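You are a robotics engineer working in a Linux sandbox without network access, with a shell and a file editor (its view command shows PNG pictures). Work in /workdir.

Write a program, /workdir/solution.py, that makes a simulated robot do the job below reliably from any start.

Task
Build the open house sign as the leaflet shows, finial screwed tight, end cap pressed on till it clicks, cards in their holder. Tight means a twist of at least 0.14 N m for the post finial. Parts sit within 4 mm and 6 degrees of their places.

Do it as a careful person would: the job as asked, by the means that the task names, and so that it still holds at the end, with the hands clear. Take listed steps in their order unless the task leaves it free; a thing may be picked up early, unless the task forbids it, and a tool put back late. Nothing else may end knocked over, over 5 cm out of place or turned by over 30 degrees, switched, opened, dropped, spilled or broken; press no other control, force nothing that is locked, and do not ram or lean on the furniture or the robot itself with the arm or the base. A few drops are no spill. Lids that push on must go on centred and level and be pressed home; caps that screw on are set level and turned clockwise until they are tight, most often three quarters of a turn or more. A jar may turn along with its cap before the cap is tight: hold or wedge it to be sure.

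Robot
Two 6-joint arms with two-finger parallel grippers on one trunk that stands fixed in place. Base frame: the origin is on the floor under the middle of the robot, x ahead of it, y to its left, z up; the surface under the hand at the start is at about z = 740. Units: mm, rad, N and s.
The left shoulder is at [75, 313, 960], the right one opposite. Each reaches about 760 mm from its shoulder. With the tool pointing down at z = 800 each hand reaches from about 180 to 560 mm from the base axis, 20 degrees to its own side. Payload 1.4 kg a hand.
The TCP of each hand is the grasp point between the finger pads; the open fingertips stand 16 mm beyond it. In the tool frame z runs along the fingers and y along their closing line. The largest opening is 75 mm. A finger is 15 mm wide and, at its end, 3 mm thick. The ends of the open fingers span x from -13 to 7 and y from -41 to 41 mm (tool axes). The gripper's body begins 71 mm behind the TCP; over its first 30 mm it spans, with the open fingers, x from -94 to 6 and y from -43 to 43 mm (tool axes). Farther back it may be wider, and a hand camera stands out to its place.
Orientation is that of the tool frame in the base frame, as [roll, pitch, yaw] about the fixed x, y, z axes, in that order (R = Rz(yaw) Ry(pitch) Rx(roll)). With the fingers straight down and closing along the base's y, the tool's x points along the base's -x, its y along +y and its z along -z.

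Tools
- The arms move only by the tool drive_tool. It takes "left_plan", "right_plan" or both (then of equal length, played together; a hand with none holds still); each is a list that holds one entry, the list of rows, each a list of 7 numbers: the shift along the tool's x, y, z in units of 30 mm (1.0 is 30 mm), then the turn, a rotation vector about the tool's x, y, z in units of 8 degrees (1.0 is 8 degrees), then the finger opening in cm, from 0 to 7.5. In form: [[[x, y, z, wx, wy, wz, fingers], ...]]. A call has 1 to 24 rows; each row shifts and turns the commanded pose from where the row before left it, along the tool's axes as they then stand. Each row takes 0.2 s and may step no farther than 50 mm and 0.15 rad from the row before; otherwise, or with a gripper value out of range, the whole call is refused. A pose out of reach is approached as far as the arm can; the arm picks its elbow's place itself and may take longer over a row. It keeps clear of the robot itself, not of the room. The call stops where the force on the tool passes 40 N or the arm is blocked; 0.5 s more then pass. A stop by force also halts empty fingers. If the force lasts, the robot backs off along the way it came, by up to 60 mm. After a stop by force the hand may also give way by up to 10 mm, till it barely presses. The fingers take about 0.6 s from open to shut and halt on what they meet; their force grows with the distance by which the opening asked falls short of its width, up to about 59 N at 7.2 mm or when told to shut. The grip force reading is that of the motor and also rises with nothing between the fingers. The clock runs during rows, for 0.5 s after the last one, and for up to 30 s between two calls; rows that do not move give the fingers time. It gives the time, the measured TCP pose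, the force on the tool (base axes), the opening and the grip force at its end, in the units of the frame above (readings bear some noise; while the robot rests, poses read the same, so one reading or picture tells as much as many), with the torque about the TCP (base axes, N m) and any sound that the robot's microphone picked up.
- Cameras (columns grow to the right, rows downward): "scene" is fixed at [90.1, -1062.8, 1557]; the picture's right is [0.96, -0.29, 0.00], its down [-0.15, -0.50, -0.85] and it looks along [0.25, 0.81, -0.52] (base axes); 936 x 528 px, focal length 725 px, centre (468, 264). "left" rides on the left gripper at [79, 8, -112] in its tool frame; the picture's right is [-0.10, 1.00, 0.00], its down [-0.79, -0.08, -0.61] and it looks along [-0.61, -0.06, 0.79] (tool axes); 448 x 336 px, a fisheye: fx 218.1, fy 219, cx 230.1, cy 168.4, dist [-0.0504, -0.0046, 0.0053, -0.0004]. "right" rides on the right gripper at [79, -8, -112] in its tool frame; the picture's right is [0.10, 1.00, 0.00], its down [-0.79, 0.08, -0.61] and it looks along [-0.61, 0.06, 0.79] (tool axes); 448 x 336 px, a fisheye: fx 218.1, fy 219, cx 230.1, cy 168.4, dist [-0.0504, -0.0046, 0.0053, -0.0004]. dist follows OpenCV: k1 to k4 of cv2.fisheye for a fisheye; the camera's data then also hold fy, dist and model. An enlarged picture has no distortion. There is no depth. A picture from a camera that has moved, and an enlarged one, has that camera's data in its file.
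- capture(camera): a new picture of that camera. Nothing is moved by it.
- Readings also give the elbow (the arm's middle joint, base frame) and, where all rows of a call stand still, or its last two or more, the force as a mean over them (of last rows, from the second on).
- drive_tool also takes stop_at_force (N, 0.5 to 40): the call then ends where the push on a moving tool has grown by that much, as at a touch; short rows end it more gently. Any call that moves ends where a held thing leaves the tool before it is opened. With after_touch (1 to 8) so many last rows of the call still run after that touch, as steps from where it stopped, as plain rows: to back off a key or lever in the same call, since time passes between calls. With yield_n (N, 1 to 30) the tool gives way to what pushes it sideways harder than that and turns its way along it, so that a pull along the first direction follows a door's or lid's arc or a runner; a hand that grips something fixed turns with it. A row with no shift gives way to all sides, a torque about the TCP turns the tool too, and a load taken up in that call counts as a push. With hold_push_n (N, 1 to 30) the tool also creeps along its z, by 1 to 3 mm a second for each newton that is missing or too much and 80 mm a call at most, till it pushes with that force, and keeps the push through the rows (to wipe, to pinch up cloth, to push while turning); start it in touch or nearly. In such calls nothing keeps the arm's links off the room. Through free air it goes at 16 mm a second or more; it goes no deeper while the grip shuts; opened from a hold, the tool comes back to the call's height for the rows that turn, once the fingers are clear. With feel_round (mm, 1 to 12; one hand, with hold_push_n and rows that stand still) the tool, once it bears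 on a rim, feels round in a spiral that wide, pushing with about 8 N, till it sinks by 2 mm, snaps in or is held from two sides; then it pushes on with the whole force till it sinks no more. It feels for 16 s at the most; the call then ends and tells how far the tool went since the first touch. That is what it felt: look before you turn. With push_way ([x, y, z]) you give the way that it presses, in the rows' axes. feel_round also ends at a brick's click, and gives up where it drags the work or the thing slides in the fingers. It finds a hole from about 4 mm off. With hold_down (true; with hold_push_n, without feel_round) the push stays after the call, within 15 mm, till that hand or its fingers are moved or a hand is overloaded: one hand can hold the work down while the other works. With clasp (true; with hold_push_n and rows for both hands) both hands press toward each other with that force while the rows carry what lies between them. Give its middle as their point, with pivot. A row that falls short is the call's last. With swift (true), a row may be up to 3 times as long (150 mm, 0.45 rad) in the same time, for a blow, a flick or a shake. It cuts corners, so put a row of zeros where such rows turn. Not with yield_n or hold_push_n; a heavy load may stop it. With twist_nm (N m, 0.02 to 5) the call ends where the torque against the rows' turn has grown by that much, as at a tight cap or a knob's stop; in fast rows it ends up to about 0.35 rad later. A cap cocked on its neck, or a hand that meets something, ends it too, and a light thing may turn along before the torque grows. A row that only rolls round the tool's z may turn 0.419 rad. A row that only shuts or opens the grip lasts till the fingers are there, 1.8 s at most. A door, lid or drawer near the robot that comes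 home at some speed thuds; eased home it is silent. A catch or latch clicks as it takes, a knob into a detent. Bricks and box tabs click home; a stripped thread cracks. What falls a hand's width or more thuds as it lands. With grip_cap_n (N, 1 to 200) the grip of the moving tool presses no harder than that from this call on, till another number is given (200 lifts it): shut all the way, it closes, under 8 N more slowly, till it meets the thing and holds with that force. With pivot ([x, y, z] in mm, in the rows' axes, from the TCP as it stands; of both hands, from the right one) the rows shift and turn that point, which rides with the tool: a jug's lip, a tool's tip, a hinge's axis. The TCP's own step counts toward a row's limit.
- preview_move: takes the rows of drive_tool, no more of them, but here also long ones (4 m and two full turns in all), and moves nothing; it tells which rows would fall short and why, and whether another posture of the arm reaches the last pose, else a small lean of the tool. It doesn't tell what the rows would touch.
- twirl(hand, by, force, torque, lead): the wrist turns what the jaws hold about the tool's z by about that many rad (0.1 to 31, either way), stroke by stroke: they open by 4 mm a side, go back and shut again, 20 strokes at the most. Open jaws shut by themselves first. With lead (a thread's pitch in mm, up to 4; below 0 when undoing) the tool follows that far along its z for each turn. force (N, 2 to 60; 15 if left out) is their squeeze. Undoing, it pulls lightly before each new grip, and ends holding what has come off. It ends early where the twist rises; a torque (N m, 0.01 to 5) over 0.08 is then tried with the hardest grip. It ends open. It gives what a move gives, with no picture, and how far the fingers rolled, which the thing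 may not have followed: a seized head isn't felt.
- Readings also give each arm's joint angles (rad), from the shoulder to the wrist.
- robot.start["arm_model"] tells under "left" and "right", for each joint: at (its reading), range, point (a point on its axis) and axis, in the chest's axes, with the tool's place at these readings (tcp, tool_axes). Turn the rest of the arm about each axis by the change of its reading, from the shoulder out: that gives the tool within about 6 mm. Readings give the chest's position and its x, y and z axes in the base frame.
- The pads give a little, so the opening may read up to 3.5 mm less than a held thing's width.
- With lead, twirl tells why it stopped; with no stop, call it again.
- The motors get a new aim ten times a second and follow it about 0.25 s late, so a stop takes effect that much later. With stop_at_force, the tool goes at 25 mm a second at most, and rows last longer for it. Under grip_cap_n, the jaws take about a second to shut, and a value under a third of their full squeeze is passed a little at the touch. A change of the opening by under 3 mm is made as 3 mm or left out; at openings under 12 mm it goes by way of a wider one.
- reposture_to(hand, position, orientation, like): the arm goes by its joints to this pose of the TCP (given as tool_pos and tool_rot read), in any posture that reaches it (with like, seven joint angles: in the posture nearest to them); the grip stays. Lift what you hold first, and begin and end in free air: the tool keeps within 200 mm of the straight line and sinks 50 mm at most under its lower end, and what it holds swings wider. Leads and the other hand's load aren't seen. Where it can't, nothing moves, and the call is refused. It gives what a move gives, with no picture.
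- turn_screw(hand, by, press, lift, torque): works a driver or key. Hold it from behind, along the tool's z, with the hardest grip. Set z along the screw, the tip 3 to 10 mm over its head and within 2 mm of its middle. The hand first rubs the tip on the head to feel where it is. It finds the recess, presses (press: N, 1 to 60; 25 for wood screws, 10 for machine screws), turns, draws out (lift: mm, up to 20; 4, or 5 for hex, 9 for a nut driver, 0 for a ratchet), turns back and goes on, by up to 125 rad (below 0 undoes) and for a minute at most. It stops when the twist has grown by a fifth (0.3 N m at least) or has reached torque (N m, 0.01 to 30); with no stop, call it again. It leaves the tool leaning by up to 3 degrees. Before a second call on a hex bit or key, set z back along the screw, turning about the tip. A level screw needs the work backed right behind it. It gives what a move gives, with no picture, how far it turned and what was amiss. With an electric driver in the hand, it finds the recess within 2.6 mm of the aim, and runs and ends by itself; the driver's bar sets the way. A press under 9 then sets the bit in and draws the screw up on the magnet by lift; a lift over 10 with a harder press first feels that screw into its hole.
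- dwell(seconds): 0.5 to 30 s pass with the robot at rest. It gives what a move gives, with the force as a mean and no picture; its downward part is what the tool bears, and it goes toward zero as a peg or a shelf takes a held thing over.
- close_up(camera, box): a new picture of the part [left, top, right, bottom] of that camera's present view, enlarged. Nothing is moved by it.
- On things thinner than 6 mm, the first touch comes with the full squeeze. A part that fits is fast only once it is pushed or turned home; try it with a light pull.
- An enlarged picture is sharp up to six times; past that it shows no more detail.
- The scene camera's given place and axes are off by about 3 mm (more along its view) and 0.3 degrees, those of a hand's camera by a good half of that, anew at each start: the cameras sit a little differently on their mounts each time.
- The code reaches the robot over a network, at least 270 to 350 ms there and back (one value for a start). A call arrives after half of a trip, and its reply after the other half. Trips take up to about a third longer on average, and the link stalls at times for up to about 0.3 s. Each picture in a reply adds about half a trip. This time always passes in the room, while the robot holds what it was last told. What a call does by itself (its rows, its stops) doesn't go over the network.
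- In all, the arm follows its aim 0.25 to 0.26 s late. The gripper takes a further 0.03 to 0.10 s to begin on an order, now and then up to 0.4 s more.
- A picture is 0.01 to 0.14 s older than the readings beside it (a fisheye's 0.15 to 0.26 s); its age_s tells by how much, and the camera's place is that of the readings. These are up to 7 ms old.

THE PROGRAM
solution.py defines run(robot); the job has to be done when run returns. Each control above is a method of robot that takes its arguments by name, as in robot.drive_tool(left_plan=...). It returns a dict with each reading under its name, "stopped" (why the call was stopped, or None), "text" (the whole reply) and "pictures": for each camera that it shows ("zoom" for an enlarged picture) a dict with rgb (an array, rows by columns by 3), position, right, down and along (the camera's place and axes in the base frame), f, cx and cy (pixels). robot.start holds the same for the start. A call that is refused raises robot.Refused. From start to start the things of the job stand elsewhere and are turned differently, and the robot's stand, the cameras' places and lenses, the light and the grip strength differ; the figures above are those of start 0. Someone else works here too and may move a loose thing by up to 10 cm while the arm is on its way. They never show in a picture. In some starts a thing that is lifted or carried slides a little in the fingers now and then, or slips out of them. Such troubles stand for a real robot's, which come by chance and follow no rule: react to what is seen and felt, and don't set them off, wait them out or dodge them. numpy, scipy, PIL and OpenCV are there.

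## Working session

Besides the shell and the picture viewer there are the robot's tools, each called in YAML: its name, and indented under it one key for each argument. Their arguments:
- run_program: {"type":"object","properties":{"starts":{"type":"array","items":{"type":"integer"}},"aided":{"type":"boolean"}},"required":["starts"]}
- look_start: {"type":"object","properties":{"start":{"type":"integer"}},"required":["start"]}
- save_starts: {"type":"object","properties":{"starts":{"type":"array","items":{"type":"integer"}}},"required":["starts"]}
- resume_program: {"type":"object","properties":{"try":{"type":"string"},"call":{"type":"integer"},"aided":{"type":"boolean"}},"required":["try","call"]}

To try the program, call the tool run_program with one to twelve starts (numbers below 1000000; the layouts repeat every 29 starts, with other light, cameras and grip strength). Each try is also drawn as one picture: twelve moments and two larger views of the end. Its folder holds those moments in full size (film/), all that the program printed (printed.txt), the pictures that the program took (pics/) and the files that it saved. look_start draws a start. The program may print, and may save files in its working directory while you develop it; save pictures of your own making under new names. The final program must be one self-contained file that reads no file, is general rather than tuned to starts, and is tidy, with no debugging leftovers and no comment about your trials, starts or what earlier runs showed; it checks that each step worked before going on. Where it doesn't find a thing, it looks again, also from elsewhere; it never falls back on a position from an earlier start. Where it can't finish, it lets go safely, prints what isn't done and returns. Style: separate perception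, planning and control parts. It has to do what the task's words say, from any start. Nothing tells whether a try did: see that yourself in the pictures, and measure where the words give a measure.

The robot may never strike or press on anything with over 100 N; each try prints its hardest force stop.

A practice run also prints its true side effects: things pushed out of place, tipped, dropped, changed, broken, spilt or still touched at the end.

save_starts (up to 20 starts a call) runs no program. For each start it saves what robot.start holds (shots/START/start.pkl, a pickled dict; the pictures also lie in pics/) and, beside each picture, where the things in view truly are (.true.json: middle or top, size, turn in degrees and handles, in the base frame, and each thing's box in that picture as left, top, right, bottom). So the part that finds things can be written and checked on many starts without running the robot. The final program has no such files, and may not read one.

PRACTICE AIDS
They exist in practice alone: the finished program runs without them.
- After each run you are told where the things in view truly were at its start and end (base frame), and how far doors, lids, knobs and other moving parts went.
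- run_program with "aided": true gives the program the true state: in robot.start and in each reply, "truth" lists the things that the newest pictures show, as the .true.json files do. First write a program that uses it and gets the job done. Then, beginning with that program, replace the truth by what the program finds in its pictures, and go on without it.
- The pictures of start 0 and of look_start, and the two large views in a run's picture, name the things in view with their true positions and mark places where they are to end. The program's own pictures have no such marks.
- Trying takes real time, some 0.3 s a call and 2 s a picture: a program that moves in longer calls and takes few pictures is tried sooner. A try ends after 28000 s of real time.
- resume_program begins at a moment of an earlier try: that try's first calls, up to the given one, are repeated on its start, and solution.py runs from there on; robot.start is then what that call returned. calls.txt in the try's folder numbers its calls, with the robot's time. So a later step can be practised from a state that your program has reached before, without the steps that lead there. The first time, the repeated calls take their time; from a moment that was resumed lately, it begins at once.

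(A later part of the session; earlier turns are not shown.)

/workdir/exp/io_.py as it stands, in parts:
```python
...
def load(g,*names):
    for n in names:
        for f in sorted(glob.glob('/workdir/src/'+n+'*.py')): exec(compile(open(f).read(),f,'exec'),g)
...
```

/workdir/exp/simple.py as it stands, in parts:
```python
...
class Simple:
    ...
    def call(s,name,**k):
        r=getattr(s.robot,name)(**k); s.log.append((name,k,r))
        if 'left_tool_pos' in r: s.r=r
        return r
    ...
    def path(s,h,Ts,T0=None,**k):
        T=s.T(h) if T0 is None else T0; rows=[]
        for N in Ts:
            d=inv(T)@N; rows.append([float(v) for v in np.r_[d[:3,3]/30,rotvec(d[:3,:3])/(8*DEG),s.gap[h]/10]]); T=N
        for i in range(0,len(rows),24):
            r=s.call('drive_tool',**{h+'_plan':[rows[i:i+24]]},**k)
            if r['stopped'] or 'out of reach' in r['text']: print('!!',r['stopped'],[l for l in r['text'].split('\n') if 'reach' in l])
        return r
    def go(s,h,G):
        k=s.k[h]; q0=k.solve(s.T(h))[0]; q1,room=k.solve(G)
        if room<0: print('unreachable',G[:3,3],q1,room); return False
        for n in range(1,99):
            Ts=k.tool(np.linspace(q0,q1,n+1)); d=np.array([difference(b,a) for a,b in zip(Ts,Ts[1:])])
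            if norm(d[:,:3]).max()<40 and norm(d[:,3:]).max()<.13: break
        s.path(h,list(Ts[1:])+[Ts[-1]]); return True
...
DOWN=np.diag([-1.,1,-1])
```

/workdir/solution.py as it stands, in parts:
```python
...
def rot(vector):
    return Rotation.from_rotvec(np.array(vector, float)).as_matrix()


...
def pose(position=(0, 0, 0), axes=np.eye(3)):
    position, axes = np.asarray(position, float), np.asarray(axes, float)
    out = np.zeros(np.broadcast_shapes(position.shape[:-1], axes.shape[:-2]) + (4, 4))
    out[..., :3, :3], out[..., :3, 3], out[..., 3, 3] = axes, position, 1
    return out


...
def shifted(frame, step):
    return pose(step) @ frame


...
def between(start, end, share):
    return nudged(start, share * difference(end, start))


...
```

```bash
cd /workdir && cat exp/pm.py exp/io_.py exp/simple.py exp/g1.py sheet.py
```

```text
PAR=dict(
 base=dict(h=22,f=2.5,sx=-85,sy=25,so=23,sf=2.5,si=14.7,rx0=-109.7,rx1=-10.3,ry0=-52.7,ry1=-25.3,rz=16,lx0=5,lx1=115,ly0=-50,ly1=-32,lz=0.1,top=56),
 rack=dict(f=1.5,cx0=-73,cx1=18,cy0=-50,cy1=-35,hx=55,hy=-30,hr=4.5,cz=4),
 post=dict(f=1,m0=156,m1=178,mw=8.3,sr=2.8,L=200),
 arm=dict(f=1,tl=57,tw=7.5,t0=-22,t1=0,L=185,s0=42,s1=129,sw=3.2,sz=-8,hx=-40,hr=4.3,sr=5,sc=-14,sl=10,ch=1.5),
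 peg=dict(r=3.7,h=26,c=2,ch=2,tc=1,th=1.5),
 panel=dict(h=80,t=2.5,lx=52,lw=4.5,iw=9.5,z0=85,z1=88,z2=120,f=0.7,ow=12.5,top=123),
 rider=dict(f=0.5,t=2.5),
 holder=dict(f=1,ix=45.5,iy=8,iz=3),
 cards=dict(f=0.5,t=6.5,h=51,l=44.5),
 cap=dict(h=14,d=5,r=15),
 finial=dict(r=16,h=11,R=16,c=26,hr=3,f=0.5))
def make(n,**o):
    p=type('P',(),{**PAR[n],**o}); S=Shape()
    if n=='base':
        S.block((-130,-65,0),(130,65,p.h),BROWN,p.f,[((p.rx0,p.ry0,p.rz),(p.rx1,p.ry1,p.h))])
        S.block((p.sx-p.so,p.sy-p.so,p.h-4),(p.sx+p.so,p.sy+p.so,p.top),WHITE,p.sf,[((p.sx-p.si,p.sy-p.si,p.h-4),(p.sx+p.si,p.sy+p.si,p.top))])
        S.sticker((p.lx0,p.ly0,p.h+p.lz),(p.lx1,p.ly1,p.h+p.lz),LABEL,Z)
    if n=='rack':
        S.block((-80,-65,0),(80,65,18),TAN,p.f,[((p.cx0,p.cy0,p.cz),(p.cx1,p.cy1,18))]).hole((p.hx,p.hy,18),Z,p.hr)
    if n=='post':
        S.block((-14,-14,0),(14,14,p.L),WHITE,p.f,[((-14,-p.mw,p.m0),(14,p.mw,p.m1))]).rod(pose(),[(p.sr,p.L),(p.sr,210),(2,211)],BRASS)
    if n=='arm':
        S.block((0,-8,-28),(p.L,8,0),WHITE,p.f,[((p.s0,-p.sw,p.sz),(p.s1,p.sw,0))]).block((-p.tl,-p.tw,p.t0),(2,p.tw,p.t1),WHITE,p.f).hole((p.hx,0,p.t1),Z,p.hr)
        S.rod(pose((p.L,0,p.sc),rot(Y*np.pi/2)),[(p.sr,0),(p.sr,p.sl-p.ch),(p.sr-p.ch,p.sl)],BRASS)
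    if n=='peg':
        S.rod(pose(),[(p.r-p.tc,0),(p.r,p.th),(p.r,p.h)],BRASS).rod(pose(),[(8,p.h),(8,40-p.ch),(8-p.c,40)],BRASS)
    if n=='panel':
        S.block((-65,-p.t,0),(65,p.t,p.h),TEAL,.5)
        for x in (-p.lx,p.lx):
            S.block((x-p.lw,-p.ow,p.z0),(x+p.lw,p.ow,p.top),BRASS,p.f,[((x-p.lw,-p.iw,p.z1),(x+p.lw,p.iw,p.z2))]).solid(corners((x-4,-2.5,p.h),(x+4,2.5,p.z0)),BRASS)
    if n=='rider': S.block((-42,-p.t,0),(42,p.t,32),RED,p.f)
    if n=='holder': S.block((-49,-13,0),(49,13,28),TAN,p.f,[((-p.ix,-p.iy,p.iz),(p.ix,p.iy,28))])
    if n=='cards': S.block((-p.l,-p.t,0),(p.l,p.t,p.h),WHITE,p.f)
    if n=='cap': S.rod(pose(),[(p.r,0),(p.r,p.h)],BLACK).dome((0,0,p.h),(p.r,p.r,p.d),BLACK)
    if n=='finial': S.rod(pose(),[(p.r,0),(p.r,p.h)],WHITE,p.f).dome((0,0,p.c),(p.R,)*3,WHITE).hole((0,0,0),-Z,p.hr)
    return S
NAMES={'sign base':'base','sign parts rack':'rack','sign post':'post','sign arm':'arm','brass locking peg':'peg','hanging sign panel':'panel','rider strip':'rider','card holder':'holder','sales card pack':'cards','arm end cap':'cap','post finial':'finial'}
def true_pose(t,shape):
    n=NAMES[t['name']]; R=rot(Z*t['yaw']*DEG); c=np.array(t['centre'])
    if n=='post': R=R@rot(-Y*np.pi/2)
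    if n=='finial': R=R@rot(X*t['tilt']*DEG)
    T=pose(c,R)@pose(-shape.middle)
    if n not in('panel','rider'): T[2,3]+=740-apply(T,shape.vertices)[:,2].min()
    else: T[2,3]=t['foot_top_z'][0]
    return T
def gripper(gap):
    S=Shape()
    for s in (-1,1):
        for pts in ([(6,0,16),(-5,0,16),(6,3,16),(-5,3,16),(6.5,0,-8),(6.5,6.5,-8),(-28,0,-8),(-28,6.5,-8)],[(6.5,0,-8),(6.5,6.5,-8),(-28,0,-8),(-28,6.5,-8),(7,2,-66),(7,25,-66),(7,25,-54),(-85,2,-66),(-85,25,-66),(-73,25,-54)]):
            S.wedge((np.array(pts,float)+(0,gap/2,0))*(1,s,1),BLACK)
    S.solid(corners((-94,-gap/2-26,-74),(8,gap/2+26,-62)),BLACK).solid(corners((-94,-48,-90),(11,48,-70)),BLACK).solid(corners((-74,-30,-200),(-14,30,-90)),BLACK)
    return S
import pickle,sys,glob
import numpy as np
np.set_printoptions(precision=2,suppress=True,linewidth=200)
def load(g,*names):
    for n in names:
        for f in sorted(glob.glob('/workdir/src/'+n+'*.py')): exec(compile(open(f).read(),f,'exec'),g)
def stations(run):
    log=pickle.load(open(f'/workdir/runs/{run}/log.pkl','rb'))
    start=log[0][2]; last=start; out=[]; truth={}; prev=start
    for name,k,r in log:
        for t in r.get('truth',[]): truth[t['name']]=t
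        if 'left_tool_pos' in r:
            if name=='drive_tool': prev=last
            last=r
        if name=='capture': out.append(dict(cam=k['camera'],read=last,prev=prev,full=r['pictures'][k['camera']],zooms=[]))
        if name=='close_up': out[-1]['zooms'].append((k.get('what'),r['pictures']['zoom']))
    return start,truth,out
import pickle,time
class Simple:
    def __init__(s,robot):
        s.robot=robot; s.r=robot.start; s.k={h:Kinematics(h,robot.start) for h in SIDES}; s.log=[('start',{},robot.start)]; s.gap={h:75 for h in SIDES}
    def call(s,name,**k):
        r=getattr(s.robot,name)(**k); s.log.append((name,k,r))
        if 'left_tool_pos' in r: s.r=r
        return r
    def T(s,h): return pose(s.r[h+'_tool_pos'],Rotation.from_euler('xyz',s.r[h+'_tool_rot']).as_matrix())
    def path(s,h,Ts,T0=None,**k):
        T=s.T(h) if T0 is None else T0; rows=[]
        for N in Ts:
            d=inv(T)@N; rows.append([float(v) for v in np.r_[d[:3,3]/30,rotvec(d[:3,:3])/(8*DEG),s.gap[h]/10]]); T=N
        for i in range(0,len(rows),24):
            r=s.call('drive_tool',**{h+'_plan':[rows[i:i+24]]},**k)
            if r['stopped'] or 'out of reach' in r['text']: print('!!',r['stopped'],[l for l in r['text'].split('\n') if 'reach' in l])
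        return r
    def go(s,h,G):
        k=s.k[h]; q0=k.solve(s.T(h))[0]; q1,room=k.solve(G)
        if room<0: print('unreachable',G[:3,3],q1,room); return False
        for n in range(1,99):
            Ts=k.tool(np.linspace(q0,q1,n+1)); d=np.array([difference(b,a) for a,b in zip(Ts,Ts[1:])])
            if norm(d[:,:3]).max()<40 and norm(d[:,3:]).max()<.13: break
        s.path(h,list(Ts[1:])+[Ts[-1]]); return True
    def zoom(s,cam,P,radius,minw=None):
        c=s.robot.start['pictures'][cam]
        C=pose(c['position'],np.array([c['right'],c['down'],c['along']]).T)
        if cam!='scene':
            st=s.robot.start; C=s.T(cam)@inv(pose(st[cam+'_tool_pos'],Rotation.from_euler('xyz',st[cam+'_tool_rot']).as_matrix()))@C
        p=apply(inv(C),P); H,W=c['rgb'].shape[:2]
        if cam=='scene': uv=p[:2]/p[2]*c['f']; h=max(44,radius/p[2]*c['f']); w=h*W/H
        else:
            th=np.arctan2(norm(p[:2]),p[2]); uv=unit(p[:2])*th*(1-.05*th*th)*c['f']; w=h=max(30,radius/norm(p)*c['f'])
        u=np.clip(uv[0]+c['cx'],w,W-w);v=np.clip(uv[1]+c['cy'],h,H-h)
        return s.call('close_up',camera=cam,box=[max(0,float(u-w)),max(0,float(v-h)),min(W,float(u+w)),min(H,float(v+h))])
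    def save(s): pickle.dump(s.log,open('log.pkl','wb'))
DOWN=np.diag([-1.,1,-1])
import sys,time; sys.path.insert(0,'/workdir/exp'); sys.path.insert(0,'/workdir')
from io_ import *
load(globals(),'00','10','20','30'); exec(open('/workdir/exp/pm.py').read())
from sheet import sheet
from PIL import Image
SH={n:make(n) for n in PAR}
def rT(r,h): return pose(r[h+'_tool_pos'],Rotation.from_euler('xyz',r[h+'_tool_rot']).as_matrix())
def draw(pic,prs,sc=2):
    im=cv2.resize(pic.rgb.astype('u1'),None,fx=sc,fy=sc,interpolation=cv2.INTER_CUBIC)
    for p in prs:
        if not p.count: continue
        s,g=p.pull(np.zeros(p.count),0)
        for u,v in zip(p.pixels,s): cv2.circle(im,tuple(int(x) for x in ((u+.5)*sc-.5)*16),16,(0,255,0) if v>.4 else (255,0,255),-1,cv2.LINE_AA,4)
    return Image.fromarray(im)
GR=gripper(75)
def joint(prs,maps):
    P=Probes.__new__(Probes); ok=[(p,m,i) for i,(p,m) in enumerate(zip(prs,maps)) if p.count]
    P.gain=np.vstack([p.gain@m for p,m,i in ok]); P.numbers=np.concatenate([p.numbers+1000*i for p,m,i in ok])
    for a in ('offsets','merits','noise','plain'): setattr(P,a,np.concatenate([getattr(p,a) for p,m,i in ok]))
    P.count=len(P.gain); return P
def world(tr):
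    W={NAMES[k]:true_pose(t,SH[NAMES[k]]) for k,t in tr.items() if k in NAMES}
    return W
TABLE=Shape().solid(corners((-400,-260,-30),(400,260,0)),GREEN)
def others(W,n,C,M): return [(SH[k],inv(C)@T) for k,T in W.items() if k!=n]+[(TABLE,inv(C)@W['base'])]+([(GR,inv(M))] if M is not None else [])
def locate(pics,W,C,M,cov,names):
    for it,cv in enumerate([cov,cov/25,cov/400]):
        prs=[];maps=[]
        for pic in pics:
            for n in names:
                A=-adjoint(inv(W[n])@C); prs.append(Probes(pic,SH[n],inv(C)@W[n],others(W,n,C,M),A@cv@A.T,250 if n=='base' else 70)); maps.append(A)
        J=joint(prs,maps); t=J.best_twist(np.zeros(6),cv); C=C@screw(t)
    return C,J.evidence(t)[2]
if __name__=='__main__':
  DB={}; ims=[]
  for run in ['006_start0','006_start8','006_start11']:
    st,tr,S=stations(run); W=world(tr); sc=[]
    for i,s in enumerate(S):
        s['P']=Picture(s.pop('full')); s['Z']=[(NAMES[n],Picture(p,s['P'].table_tone)) for n,p in s.pop('zooms')]
        C=s['P'].read_pose
        if s['cam']=='scene': M=None; cov=spread(4,.4)
        else:
            M=inv(rT(s['read'],s['cam']))@C; A=adjoint(inv(M)); cov=A@spread(6,3)@A.T
        s['M']=M; s['C'],q=locate([s['P']],W,C,M,cov,['base','post','arm','rack','holder','cards']); sc.append(q)
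        if i%12==0: 
            p=s['Z'][0][1] if i else dict(s['Z'])['base']; ims.append(draw(p,[Probes(p,SH[n],inv(s['C'])@W[n],others(W,n,s['C'],M),spread(0,0),300) for n in W],1).crop((0 if i else 244,0,448 if i else 692,448)))
        for p in [s['P']]+[z[1] for z in s['Z']]: p.rgb=p.rgb.astype('u1')
    print(np.array(sc)); DB[run]=(W,[{**s,'P':vars(s['P']),'Z':[(n,vars(p)) for n,p in s['Z']]} for s in S],st)
  pickle.dump(DB,open('/workdir/exp/db.pkl','wb')); sheet(ims,'/workdir/v/a.png',5,.9)
import sys
from PIL import Image, ImageDraw
def sheet(paths,out,cols=3,scale=1.0,labels=None):
    ims=[Image.open(p).convert('RGB') if isinstance(p,str) else p for p in paths]
    w=int(max(i.width for i in ims)*scale);h=int(max(i.height for i in ims)*scale)
    rows=(len(ims)+cols-1)//cols
    S=Image.new('RGB',(w*cols,h*rows))
    for k,i in enumerate(ims):
        i=i.resize((int(i.width*scale),int(i.height*scale)),Image.LANCZOS)
        d=ImageDraw.Draw(i); d.text((3,3),labels[k] if labels else (paths[k][-28:] if isinstance(paths[k],str) else str(k)),fill=(255,255,0))
        S.paste(i,((k%cols)*w,(k//cols)*h))
    S.save(out)
if __name__=='__main__':
    sheet(sys.argv[4:],sys.argv[1],int(sys.argv[2]),float(sys.argv[3]))
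```

View /workdir/start0/pics/000_scene.png

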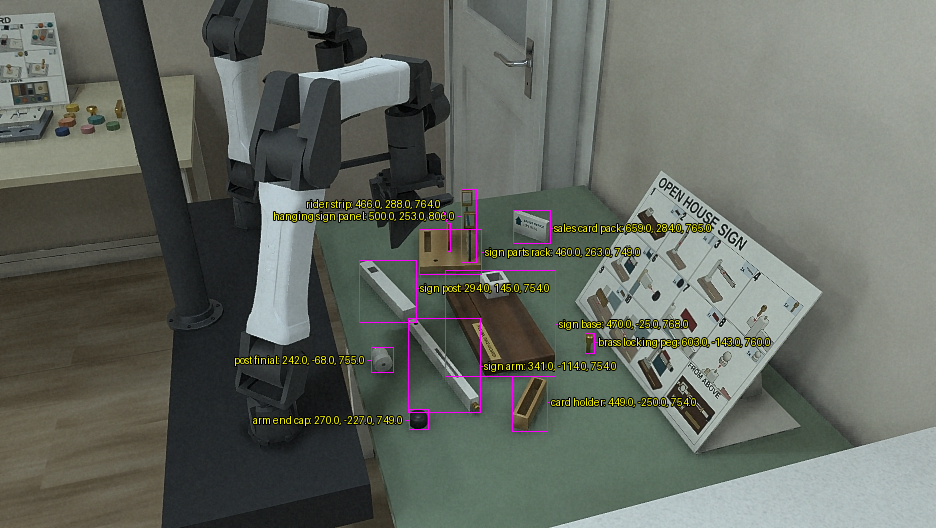

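```bash
cd /workdir && cat exp/g5.py exp/g2.py exp/e4.py; ls v runs/009_start0 shots/0 shots/0/pics; cat shots/0/pics/*scene*.true.json | head -80
```

```text
import sys; sys.path.insert(0,'/workdir/exp')
from io_ import *
load(globals(),'00','20')
D=pickle.load(open('exp/kin.pkl','rb'))
def grav(K,q):
    F=K.frames(q); tau=np.zeros(6)
    for l,m,c in [(1,1.47,(0,0,132)),(2,.98,(122,0,54)),(3,.47,(58,0,54)),(4,.40,(0,0,0)),(5,.55,(75,0,0))]:
        P=apply(F[l],c)
        for j in range(l+1): tau[j]+=np.cross(P-F[j][:3,3],-Z*9.81*m)@F[j][:3,K.AXES[j]]/1000
    return tau
U=np.array([1,1,1,57.3,57.3,57.3])
def fit(feats,show=True):
  for key,(rows,st) in D.items():
    K=Kinematics(key[1],st); A=[];b=[]
    for r in rows:
        J=np.kron(np.eye(2),r['T'][:3,:3].T)@K.jacobian(r['q'])*DEG; t=grav(K,r['q'])
        f=dict(off=J[:,:5],mount=np.diag(1/U),flex=(J*t)[:,1:5],back=(J*np.tanh(t/.1))[:,3:5],dir=J*np.sign(r['q']-r['qp']),base=adjoint(inv(r['T'])@pose(K.origin))[:,:5]/U[:5],scale=J*r['q'],sin=np.hstack([J*np.sin(r['q']),J*np.cos(r['q'])]))
        A.append(np.hstack([f[k] for k in feats])); E=inv(r['T'])@r['C']@inv(r['M']); e=unscrew(E); b.append(e)
    Wt=np.array([1,1,1,300,300,300]); A=np.array(A);b=np.array(b)
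    x=np.linalg.lstsq(np.vstack([(A*Wt[:,None]).reshape(-1,A.shape[2]),np.eye(A.shape[2])*.1]),np.r_[(b*Wt).ravel(),np.zeros(A.shape[2])],rcond=None)[0]
    print(key[0][4:],key[1][0],'res',((b-A@x)*U).std(0),*(np.split(x,np.cumsum([f[k].shape[1] for k in feats])[:-1]) if show else []))
if __name__=='__main__':
  for fs in (['off','mount'],['off','mount','flex'],['off','mount','flex','dir'],['off','mount','flex','base','dir'],['off','mount','flex','scale','dir']): print(fs); fit(fs)
exec(open('/workdir/exp/g1.py').read().split("if __name__")[0])
from scipy.spatial import cKDTree
import os
def mk(d):
    p=Picture.__new__(Picture); p.__dict__.update(d); p.rgb=p.rgb.astype('f4'); return p
DB=pickle.load(open('/workdir/exp/db.pkl','rb'))
INT={}
if os.path.exists('/workdir/exp/ba.pkl'):
    P_,INT,Ws,Cs=pickle.load(open('/workdir/exp/ba.pkl','rb'))
    for n in PAR: PAR[n].update({k:v for k,v in P_[n].items() if k in PAR[n]})
    for run in DB:
        DB[run][0].update(Ws[run])
        for s,C in zip(DB[run][1],Cs[run]): s['C']=C
SH.update({n:make(n) for n in PAR})
def pics(run,s):
    for n,d in [(None,s['P'])]+s['Z']:
        p=mk(d); key=(s['cam']=='scene',n is None); v=INT.setdefault(key,np.zeros(3))
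        p.centre=p.centre+v[:2]; p.focal=p.focal*(1+v[2]/1000); yield n,p,key
if __name__=='__main__':
 exec(sys.argv[2] if len(sys.argv)>2 else '')
 for mm in eval(sys.argv[1]):
    SH.update({n:make(n) for n in PAR}); PS={n:[make(n,**{k:v+.25}) for k,v in PAR[n].items()] for n in PAR}
    idx={}; prior=[]
    def ix(key,sig):
        if key not in idx: idx[key]=np.arange(len(prior),len(prior)+len(sig)); prior.extend(sig)
        return idx[key]
    H=np.zeros((1400,1400)); g=np.zeros(1400); sup=[]
    for run,(W,S,st) in DB.items():
        for n in W:
            i=ix((run,n),[30]*6)
            cv=spread(.001,.0001) if n=='base' else spread(2,5) if n in('finial','panel','rider') else spread([2,2,.001],[.0001,.0001,1])
            H[np.ix_(i,i)]+=np.linalg.inv(in_own_axes(W[n],cv))
        for si,s in enumerate(S):
            C=s['C']
            for what,pic,key in pics(run,s):
                for n in W:
                    F=inv(C)@W[n]; c=apply(F,SH[n].middle)
                    if n!=what and (n not in('base','post','arm','rack','holder','cards') or not pic.shows(pic.project(c))): continue
                    p=Probes(pic,SH[n],F,others(W,n,C,s['M']),spread(mm+.2,0),250 if n==what else 80)
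                    if p.count<10: continue
                    sc=norm(p.gain[:,:3]); su,gap=p.pull(np.zeros(p.count),(mm*sc)[:,None]); w=su*p.weights(); sup.append(su.mean())
                    eye=inv(F)[:3,3]; o=SH[n].outline(eye); P0,T0,N0=o[1][p.pick],o[2][p.pick],o[4][p.pick]
                    Jp=np.zeros((p.count,len(PS[n])))
                    if n==what:
                      for k,sh in enumerate(PS[n]):
                        o=sh.outline(eye); d,j=cKDTree(np.c_[o[1],o[4]*100]).query(np.c_[P0,N0*100]); D=o[1][j]-P0; t=unit(T0+o[2][j]); D-=t*dot(D,t)[:,None]
                        Jp[:,k]=dot(D,p.gain[:,:3])/.25*(d<1.5)
                    Ji=np.c_[p.across,dot(p.across,pic.project(apply(F,P0))-pic.centre)/1000]
                    J=np.hstack([p.gain,-p.gain@adjoint(inv(F)),Jp,Ji])
                    i=np.r_[ix((run,n),None),ix((run,si),[10]*3+[.1]*3),ix(n,[.5]*len(PS[n])),ix(key,[.3,.3,1])]
                    H[np.ix_(i,i)]+=(J.T*w)@J; g[i]+=(J.T*w)@gap
    N=len(prior); x=np.linalg.solve(H[:N,:N]+np.diag(1/np.array(prior)**2),g[:N])
    for key,i in idx.items():
        if key in PAR:
            for k,d in zip(PAR[key],x[i]): PAR[key][k]+=d
            for k in PAR[key]:
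                if k in('f','sf'): PAR[key][k]=max(0,PAR[key][k])
        elif key in INT: INT[key]+=x[i]
        elif key[1] in PAR: DB[key[0]][0][key[1]]=DB[key[0]][0][key[1]]@screw(x[i])
        else: s=DB[key[0]][1][key[1]]; s['C']=s['C']@screw(x[i])
    print(mm,np.mean(sup),flush=True)
    pickle.dump((PAR,INT,{r:DB[r][0] for r in DB},{r:[s['C'] for s in DB[r][1]] for r in DB}),open('/workdir/exp/ba.pkl','wb'))
 for n in PAR: print(n,' '.join(f'{k}={v:.2f}' for k,v in PAR[n].items()))
 print(INT)
 for r in DB:
    W=DB[r][0]; print([unscrew(inv(W['rack'])@W[n])*[1,1,1,57,57,57] for n in('panel','rider')],W['finial'][:3,2:].T.ravel())
def run(robot):
    s=Simple(robot); h='right'; K=s.k[h]; out=[]
    s.go('left',s.k['left'].tool([0.9,-0.5,0.1,1.0,0,0]))
    G=pose([400,-380,850],rot([.2,-.4,0])@DOWN); s.go(h,shifted(G,[0,0,30]))
    r=s.call('reposture_to',hand=h,position=list(G[:3,3]),orientation=list(Rotation.from_matrix(G[:3,:3]).as_euler('xyz')))
    cmd=[G]; q0=K.solve(G)[0]
    def to(Ts,tag,**k):
        r=s.path(h,Ts,cmd[0],**k); cmd[0]=Ts[-1]
        q=K.solve(s.T(h))[0]; w=np.r_[np.array(r.get(h+'_mean force',r[h+'_contact_force']))/1000,r[h+'_torque']]
        out.append((tag,K.solve(cmd[0])[0],q,K.jacobian(q).T@w,cmd[0],s.T(h),w,r['time_s']))
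    def toq(qs,tag): to([K.tool(q) for q in qs],tag)
    toq([q0]*2,'rest')
    amp=np.array([1,1,1,2,2,2])*.003
    for a in [*range(1,13),*range(11,-13,-1),*range(-11,1)]: toq([q0+a*amp]*3,'sweep')
    for i in range(3): toq([q0]*15,'wait')
    rng=np.random.default_rng(0)
    for i in range(16):
        qa=K.solve(cmd[0])[0]; qb=q0+rng.normal(0,.05,6); toq([*np.linspace(qa,qb,6)[1:],qb,qb],'rand')
    for rep in (1,2):
      for i in range(8):
        qa=K.solve(cmd[0])[0]; qb=q0+rng.normal(0,.02,6); n=18//rep
        toq([*np.linspace(qa,qb,4)[1:]]+[qb+(-1)**k*(1-k/n)*np.array([.012,.015,-.015,.02,.02,.02]) for k in range(n) for _ in range(rep)]+[qb,qb],'dither%d'%rep)
    s.gap[h]=0
    G2=pose([400,-380,770],DOWN); a=cmd[0]; to([between(a,G2,t) for t in np.linspace(0,1,9)[1:]]+[G2]*2,'down')
    for z in [*range(768,738,-2),740,740,*range(744,772,4)]: to([pose([400,-380,z],DOWN)]*4,'press')
    pickle.dump(out,open('out.pkl','wb'))
    a=cmd[0]; to([shifted(a,-Z*z) for z in range(3,31,3)],'stop',stop_at_force=5); print(s.r['text'])
    for i in range(3): to([cmd[0]]*3,'after')
    to([cmd[0]]*10,'hold',hold_push_n=8); print(s.r['text'].split('right_elbow')[1])
    for i in range(2): to([cmd[0]]*3,'after')
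    pickle.dump(out,open('out.pkl','wb'))
runs/009_start0:
calls.txt
film
film.png
out.pkl
pics
printed.txt
solution.py

shots/0:
pics
start.pkl

shots/0/pics:
000_left.json
000_left.png
000_left.true.json
000_right.json
000_right.png
000_right.true.json
000_scene.json
000_scene.png
000_scene.true.json

v:
a.png
b.png
big5.png
leaf.png
leafL.png
leafR.png
s1.png
{"time_s": 0.0, "things": [{"name": "sign post", "centre": [294.0, 145.0, 754.0], "size": [28.0, 28.0, 211.0], "yaw": -76.0, "tilt": 90, "foot_top_z": [740.0, 768.0], "box": [359, 260, 416, 322]}, {"name": "sign arm", "centre": [341.0, -114.0, 754.0], "size": [28.0, 16.0, 252.0], "yaw": -79.0, "tilt": 90, "foot_top_z": [740.0, 768.0], "box": [408, 318, 480, 412]}, {"name": "brass locking peg", "centre": [603.0, -143.0, 760.0], "size": [16.0, 16.0, 40.0], "yaw": 43.0, "tilt": 0, "foot_top_z": [740.0, 780.0], "box": [585, 333, 594, 353]}, {"name": "hanging sign panel", "centre": [500.0, 253.0, 806.0], "size": [130.0, 25.0, 123.0], "yaw": -104.0, "tilt": 0, "foot_top_z": [744.0, 867.0], "box": [461, 189, 476, 262]}, {"name": "rider strip", "centre": [466.0, 288.0, 764.0], "size": [84.0, 5.0, 32.0], "yaw": -104.0, "tilt": 0, "foot_top_z": [748.0, 780.0], "box": [447, 223, 450, 251]}, {"name": "card holder", "centre": [449.0, -250.0, 754.0], "size": [98.0, 26.0, 28.0], "yaw": 50.0, "tilt": 0, "foot_top_z": [740.0, 768.0], "box": [512, 376, 547, 431]}, {"name": "sales card pack", "centre": [659.0, 284.0, 765.0], "size": [89.0, 13.0, 51.0], "yaw": 125.0, "tilt": 0, "foot_top_z": [740.0, 791.0], "box": [513, 210, 550, 243]}, {"name": "arm end cap", "centre": [270.0, -227.0, 749.0], "size": [30.0, 30.0, 19.0], "yaw": -50.0, "tilt": 0, "foot_top_z": [740.0, 759.0], "box": [409, 409, 428, 429]}, {"name": "post finial", "centre":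 [242.0, -68.0, 755.0], "size": [32.0, 32.0, 42.0], "yaw": -176.0, "tilt": 90, "foot_top_z": [734.0, 776.0], "box": [371, 347, 393, 372]}, {"name": "sign base", "centre": [470.0, -25.0, 768.0], "size": [260.0, 130.0, 56.0], "yaw": -90.0, "tilt": 0, "foot_top_z": [740.0, 796.0], "box": [445, 270, 555, 376]}, {"name": "sign parts rack", "centre": [460.0, 263.0, 749.0], "size": [160.0, 130.0, 18.0], "yaw": -104.0, "tilt": 0, "foot_top_z": [740.0, 758.0], "box": [419, 229, 481, 274]}]}
```

View /workdir/v/leaf.png

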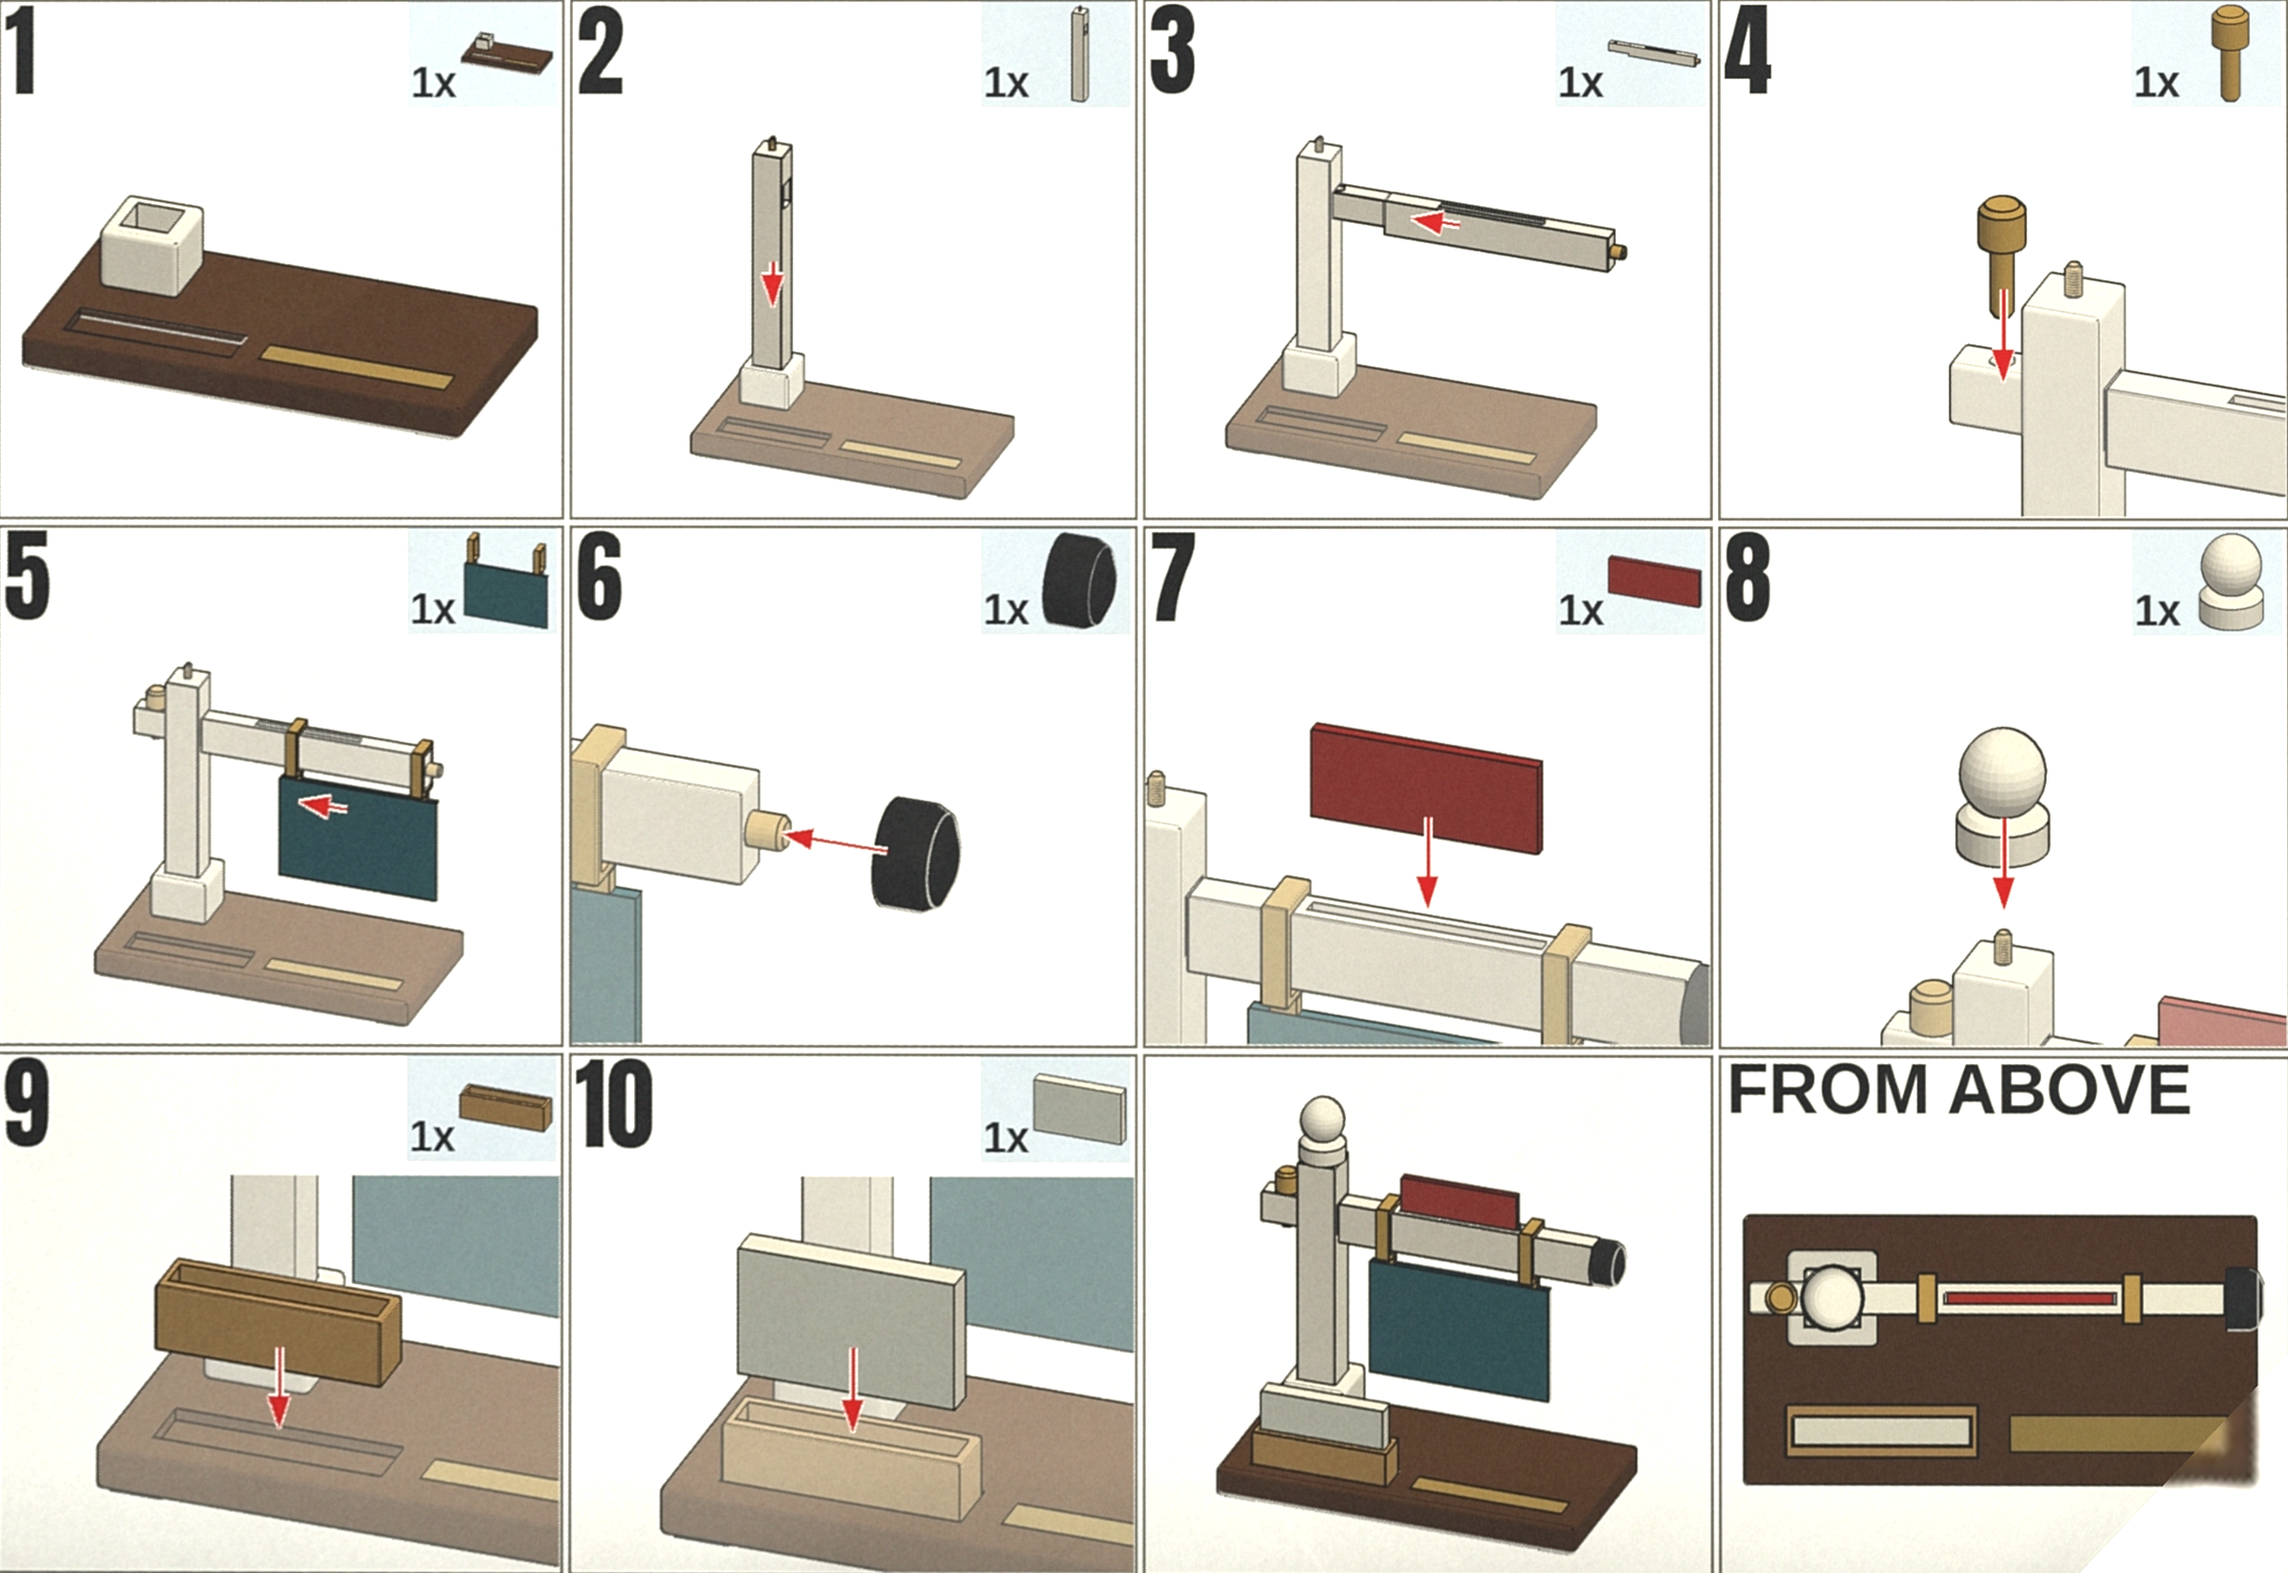

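```bash
cd /workdir && python3 - <<'E'
import pickle,json,numpy as np
st=pickle.load(open('shots/0/start.pkl','rb'))
print(st.keys()); print(st['arm_model']['right']['range'],st['arm_model']['left']['range'])
for s in range(15):
    T={}
    for c in ('scene','left','right'):
        for t in json.load(open(f'shots/{s}/pics/000_{c}.true.json'))['things']: T[t['name']]=t
    st=pickle.load(open(f'shots/{s}/start.pkl','rb'))
    print(s,' '.join(f"{n.split()[-1][:5] if n!='sign arm' else 'arm'}({t['centre'][0]:.0f},{t['centre'][1]:.0f},{t['yaw']:.0f})" for n,t in sorted(T.items())),'cam',np.round(st['pictures']['scene']['position']))
E
cat runs/009_start0/printed.txt | tail -50
```

```text
dict_keys(['stopped', 'text', 'time_s', 'left_tool_pos', 'left_tool_rot', 'left_contact_force', 'left_torque', 'left_finger_gap', 'left_grip_force', 'left_joint angles', 'left_elbow', 'right_tool_pos', 'right_tool_rot', 'right_contact_force', 'right_torque', 'right_finger_gap', 'right_grip_force', 'right_joint angles', 'right_elbow', 'chest position', 'chest axes', 'pictures', 'arm_model'])
[[-2.58309, 3.01942], [-1.53589, 2.05949], [0.0, 0.0], [0.03491, 3.05433], [-1.53589, 1.53589], [0.03491, 3.10669], [-2.05949, 2.05949]] [[-2.58309, 3.01942], [-1.53589, 2.05949], [0.0, 0.0], [0.03491, 3.05433], [-1.53589, 1.53589], [0.03491, 3.10669], [-2.05949, 2.05949]]
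0 cap(270,-227,-50) peg(603,-143,43) holde(449,-250,50) panel(500,253,-104) finia(242,-68,-176) strip(466,288,-104) pack(659,284,125) arm(341,-114,-79) base(470,-25,-90) rack(460,263,-104) post(294,145,-76) cam [   90. -1063.  1557.]
1 cap(449,-359,95) peg(332,-122,149) holde(390,-526,82) panel(607,99,-83) finia(558,-358,155) strip(562,120,-83) pack(607,-115,46) arm(326,-295,-92) base(470,-175,-90) rack(565,94,-83) post(395,77,-85) cam [ 231. -962. 1496.]
2 cap(442,-439,175) peg(591,-171,-18) holde(530,-337,94) panel(498,202,-58) finia(295,-342,-139) strip(448,202,-58) pack(286,-137,-83) arm(377,-297,-92) base(470,-125,-90) rack(462,180,-58) post(326,30,-89) cam [  -83. -1051.  1739.]
3 cap(572,-108,-145) peg(498,385,124) holde(267,-99,-95) panel(496,221,-78) finia(535,-233,-61) strip(450,238,-78) pack(651,265,27) arm(335,-188,-94) base(470,-25,-90) leafl(724,-252,-86) rack(455,212,-78) post(308,115,-76) cam [-210. 1116. 1208.]
4 cap(401,-251,6) peg(634,-91,-130) holde(269,-182,-110) panel(542,219,-82) finia(248,-82,154) strip(497,238,-82) pack(640,17,137) arm(339,-243,-96) base(470,-75,-90) rack(501,213,-82) post(293,71,-59) cam [ -10.  894. 1639.]
5 cap(450,-274,-93) peg(321,241,-56) holde(567,-302,23) panel(547,242,-87) finia(301,-283,-136) strip(503,265,-87) pack(661,243,174) arm(386,-201,-93) base(520,-75,-90) rack(505,239,-87) post(327,95,-82) cam [  63. -740. 1530.]
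6 cap(510,-379,-50) peg(610,-145,31) holde(515,-479,-99) panel(624,126,-75) finia(244,-293,-132) strip(577,140,-75) pack(704,-115,145) arm(352,-331,-87) base(470,-175,-90) leafl(719,-456,-96) rack(584,115,-75) post(310,19,-120) cam [  -28. -1130.  1678.]
7 cap(596,-40,20) peg(296,321,55) holde(496,-323,78) panel(468,267,-97) finia(609,-171,164) strip(429,298,-97) pack(658,108,18) arm(358,-130,-82) base(470,25,-90) rack(426,272,-97) post(290,144,-91) cam [   73. -1108.  1583.]
8 cap(243,-260,163) peg(583,28,-94) holde(362,-406,-134) panel(548,203,-119) finia(407,-328,-83) strip(524,246,-119) pack(346,304,57) arm(349,-169,-84) base(470,-75,-90) rack(512,223,-119) post(328,100,-72) cam [ 230. -836. 1455.]
9 cap(680,-139,170) peg(451,-114,-161) holde(697,48,-122) panel(616,225,-89) finia(476,-239,-162) strip(573,250,-89) pack(468,87,73) arm(393,-191,-81) base(570,-25,-90) rack(574,224,-89) post(387,138,-96) cam [   78. -1406.  1873.]
10 cap(413,-376,137) peg(534,163,63) holde(608,-280,97) panel(473,172,-83) finia(607,-69,-8) strip(428,193,-83) pack(552,308,148) arm(287,-129,-62) base(470,-75,-90) rack(432,167,-83) post(309,113,-84) cam [-172. -977. 2284.]
11 cap(537,-415,96) peg(617,272,75) holde(617,-326,92) panel(550,301,-83) finia(619,-187,-1) strip(506,322,-83) pack(542,207,-178) arm(407,-109,-99) base(520,25,-90) rack(509,297,-83) post(315,91,-82) cam [ 149.  881. 1747.]
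12 cap(246,-290,-5) peg(342,227,-164) holde(549,-297,-113) panel(616,179,-103) finia(488,-407,-91) strip(581,214,-103) pack(449,231,-73) arm(377,-198,-91) base(470,-75,-90) rack(575,188,-103) post(246,60,-90) cam [-222.  462. 1496.]
13 cap(525,-394,-81) peg(386,-174,23) holde(661,-282,116) panel(544,104,-73) finia(286,-324,-150) strip(496,116,-73) pack(696,20,43) arm(390,-427,-89) base(520,-225,-90) rack(504,91,-73) post(325,-69,-100) cam [  300. -1059.  1445.]
14 cap(353,-264,-63) peg(636,213,-9) holde(629,-275,-147) panel(579,222,-90) finia(507,-349,-86) strip(537,248,-90) pack(333,292,-150) arm(423,-159,-87) base(520,-25,-90) rack(537,222,-90) post(363,108,-108) cam [ 124.   -8. 2181.]
!! stopped in row 8 (right hand): the force on the tool changed by as much as was asked; the commanded pose now lies on the row's line, as far along as the tool got []
time_s: 255.5
left_tool_pos: [224.3, 511.0, 1167.1]
left_tool_rot: [3.126, 0.953, -2.253]
left_contact_force: [0.1, -0.9, 0.2]
left_torque: [0.0, 0.02, 0.02]
left_finger_gap: 75.0
left_grip_force: 0.1
left_joint angles: [-0.908, -0.497, 0.0, 1.672, 1.014, 1.573, -0.01]
left_elbow: [-4.9, 217.1, 1192.1]
right_tool_pos: [399.5, -381.4, 755.3]
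right_tool_rot: [-3.135, -0.003, -3.136]
right_contact_force: [0.4, 0.8, 1.7]
right_torque: [-0.04, 0.01, 0.04]
right_finger_gap: 0.0
right_grip_force: 38.8
right_joint angles: [-0.206, 0.737, 0.0, 1.761, 0.646, 1.58, -0.209]
right_elbow: [253.0, -340.0, 1155.0]
right joints allow a turn about the tool's z of: [2.269, -1.92]
chest position: [-0.0, -0.1, 960.1]
chest axes: [[1.0, 0.0, 0.0001], [0.0, 1.0, 0.0], [-0.0001, 0.0, 1.0]]
stopped in row 8 (right hand): the force on the tool changed by as much as was asked; the commanded pose now lies on the row's line, as far along as the tool got
: [254.1, -340.0, 1155.1]
right joints allow a turn about the tool's z of: [2.269, -1.92]
chest position: [-0.1, -0.0, 960.1]
chest axes: [[1.0, 0.0, 0.0001], [0.0, 1.0, -0.0002], [-0.0001, 0.0002, 1.0]]
```

```bash
cd /workdir && cat > exp/e5.py <<'E'
def run(robot):
    s=Simple(robot); h='left'; s.gap[h]=0
    G=pose([495,125,795],DOWN); s.go(h,shifted(G,[-100,0,160])); s.go(h,shifted(G,[0,0,60])); s.go(h,G)
    r=s.path(h,[shifted(G,[0,-y,0]) for y in range(5,76,5)],G,stop_at_force=18)
    print(r['stopped'],r['left_tool_pos'],r['left_contact_force'])
    s.call('capture',camera='left')
    a=s.T(h); s.path(h,[shifted(a,[0,15,0]),shifted(a,[0,15,40]),shifted(a,[0,15,80])])
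E
cat src/00* src/20* exp/simple.py exp/e5.py > solution.py
```

```text
(no output)
```

run_program:
  starts: [0]
  aided: true

```text
start 0: the program ran to its end; ended at 12 s after 6 calls; force stops 0; side effects: none; picture: runs/010_start0/film.png
truly, at the start (base frame, mm): sign post middle [294.0, 145.0, 754.0], turned -76.0 degrees; sign arm middle [341.0, -114.0, 754.0], turned -79.0 degrees; brass locking peg middle [603.0, -143.0, 760.0], turned 43.0 degrees; hanging sign panel middle [500.0, 253.0, 806.0], turned -104.0 degrees; rider strip middle [466.0, 288.0, 764.0], turned -104.0 degrees; card holder middle [449.0, -250.0, 754.0], turned 50.0 degrees; sales card pack middle [659.0, 284.0, 765.0], turned 125.0 degrees; arm end cap middle [270.0, -227.0, 749.0], turned -50.0 degrees; post finial middle [242.0, -68.0, 755.0], turned -176.0 degrees; sign base middle [470.0, -25.0, 768.0], turned -90.0 degrees; sign parts rack middle [460.0, 263.0, 749.0], turned -104.0 degrees
truly, at the end (base frame, mm): sign post middle [294.0, 145.0, 754.0], turned -76.0 degrees; sign arm middle [341.0, -114.0, 754.0], turned -79.0 degrees; brass locking peg middle [603.0, -143.0, 760.0], turned 43.0 degrees; hanging sign panel middle [500.0, 253.0, 806.0], turned -104.0 degrees; rider strip middle [466.0, 288.0, 764.0], turned -104.0 degrees; card holder middle [449.0, -250.0, 754.0], turned 50.0 degrees; sales card pack middle [659.0, 284.0, 765.0], turned 125.0 degrees; arm end cap middle [270.0, -227.0, 749.0], turned -50.0 degrees; post finial middle [242.0, -68.0, 755.0], turned -176.0 degrees; sign base middle [470.0, -25.0, 768.0], turned -90.0 degrees; sign parts rack middle [460.0, 263.0, 749.0], turned -104.0 degrees; sign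 leaflet middle [743.0, -205.0, 873.0], turned -89.0 degrees
!! None ["left hand out of reach, approached as far as the arm can: row 13 (row 13: the arm can't take that pose from this posture; short by 6.0 mm and 0.0 rad)"]
None [493.7, 85.7, 795.0] [1.3, 6.0, 5.9]
!! None ['left hand out of reach, approached as far as the arm can: row 3 (row 3: joint 4 at its end (1 is at the shoulder); short by 29.0 mm and 0.0 rad)']
```

```bash
cd /workdir && cat > exp/e5.py <<'E'
def run(robot):
    s=Simple(robot); h='left'; s.gap[h]=0
    G=pose([495,115,793],rot([0,0,-.6])@rot([0,-.5,0])@DOWN); s.go(h,shifted(G,[-100,0,160])); s.go(h,shifted(G,[0,0,60])); s.go(h,G)
    c=G
    for y in range(10,111,8):
        n=shifted(G,[0,-y,0]); r=s.path(h,[n]*4,c); c=n
        print(y,r['stopped'],r['left_tool_pos'],np.round(np.array(r['left_tool_rot'])*57.3,1),r['left_mean force'],r['left_torque'])
        if r['left_mean force'][1]>22: break
    s.call('capture',camera='left')
    s.path(h,[between(c,G,t) for t in (.3,.6,1)]+[shifted(G,[0,15,40])],c)
E
cat src/00* src/20* exp/simple.py exp/e5.py > solution.py
```

```text
(no output)
```

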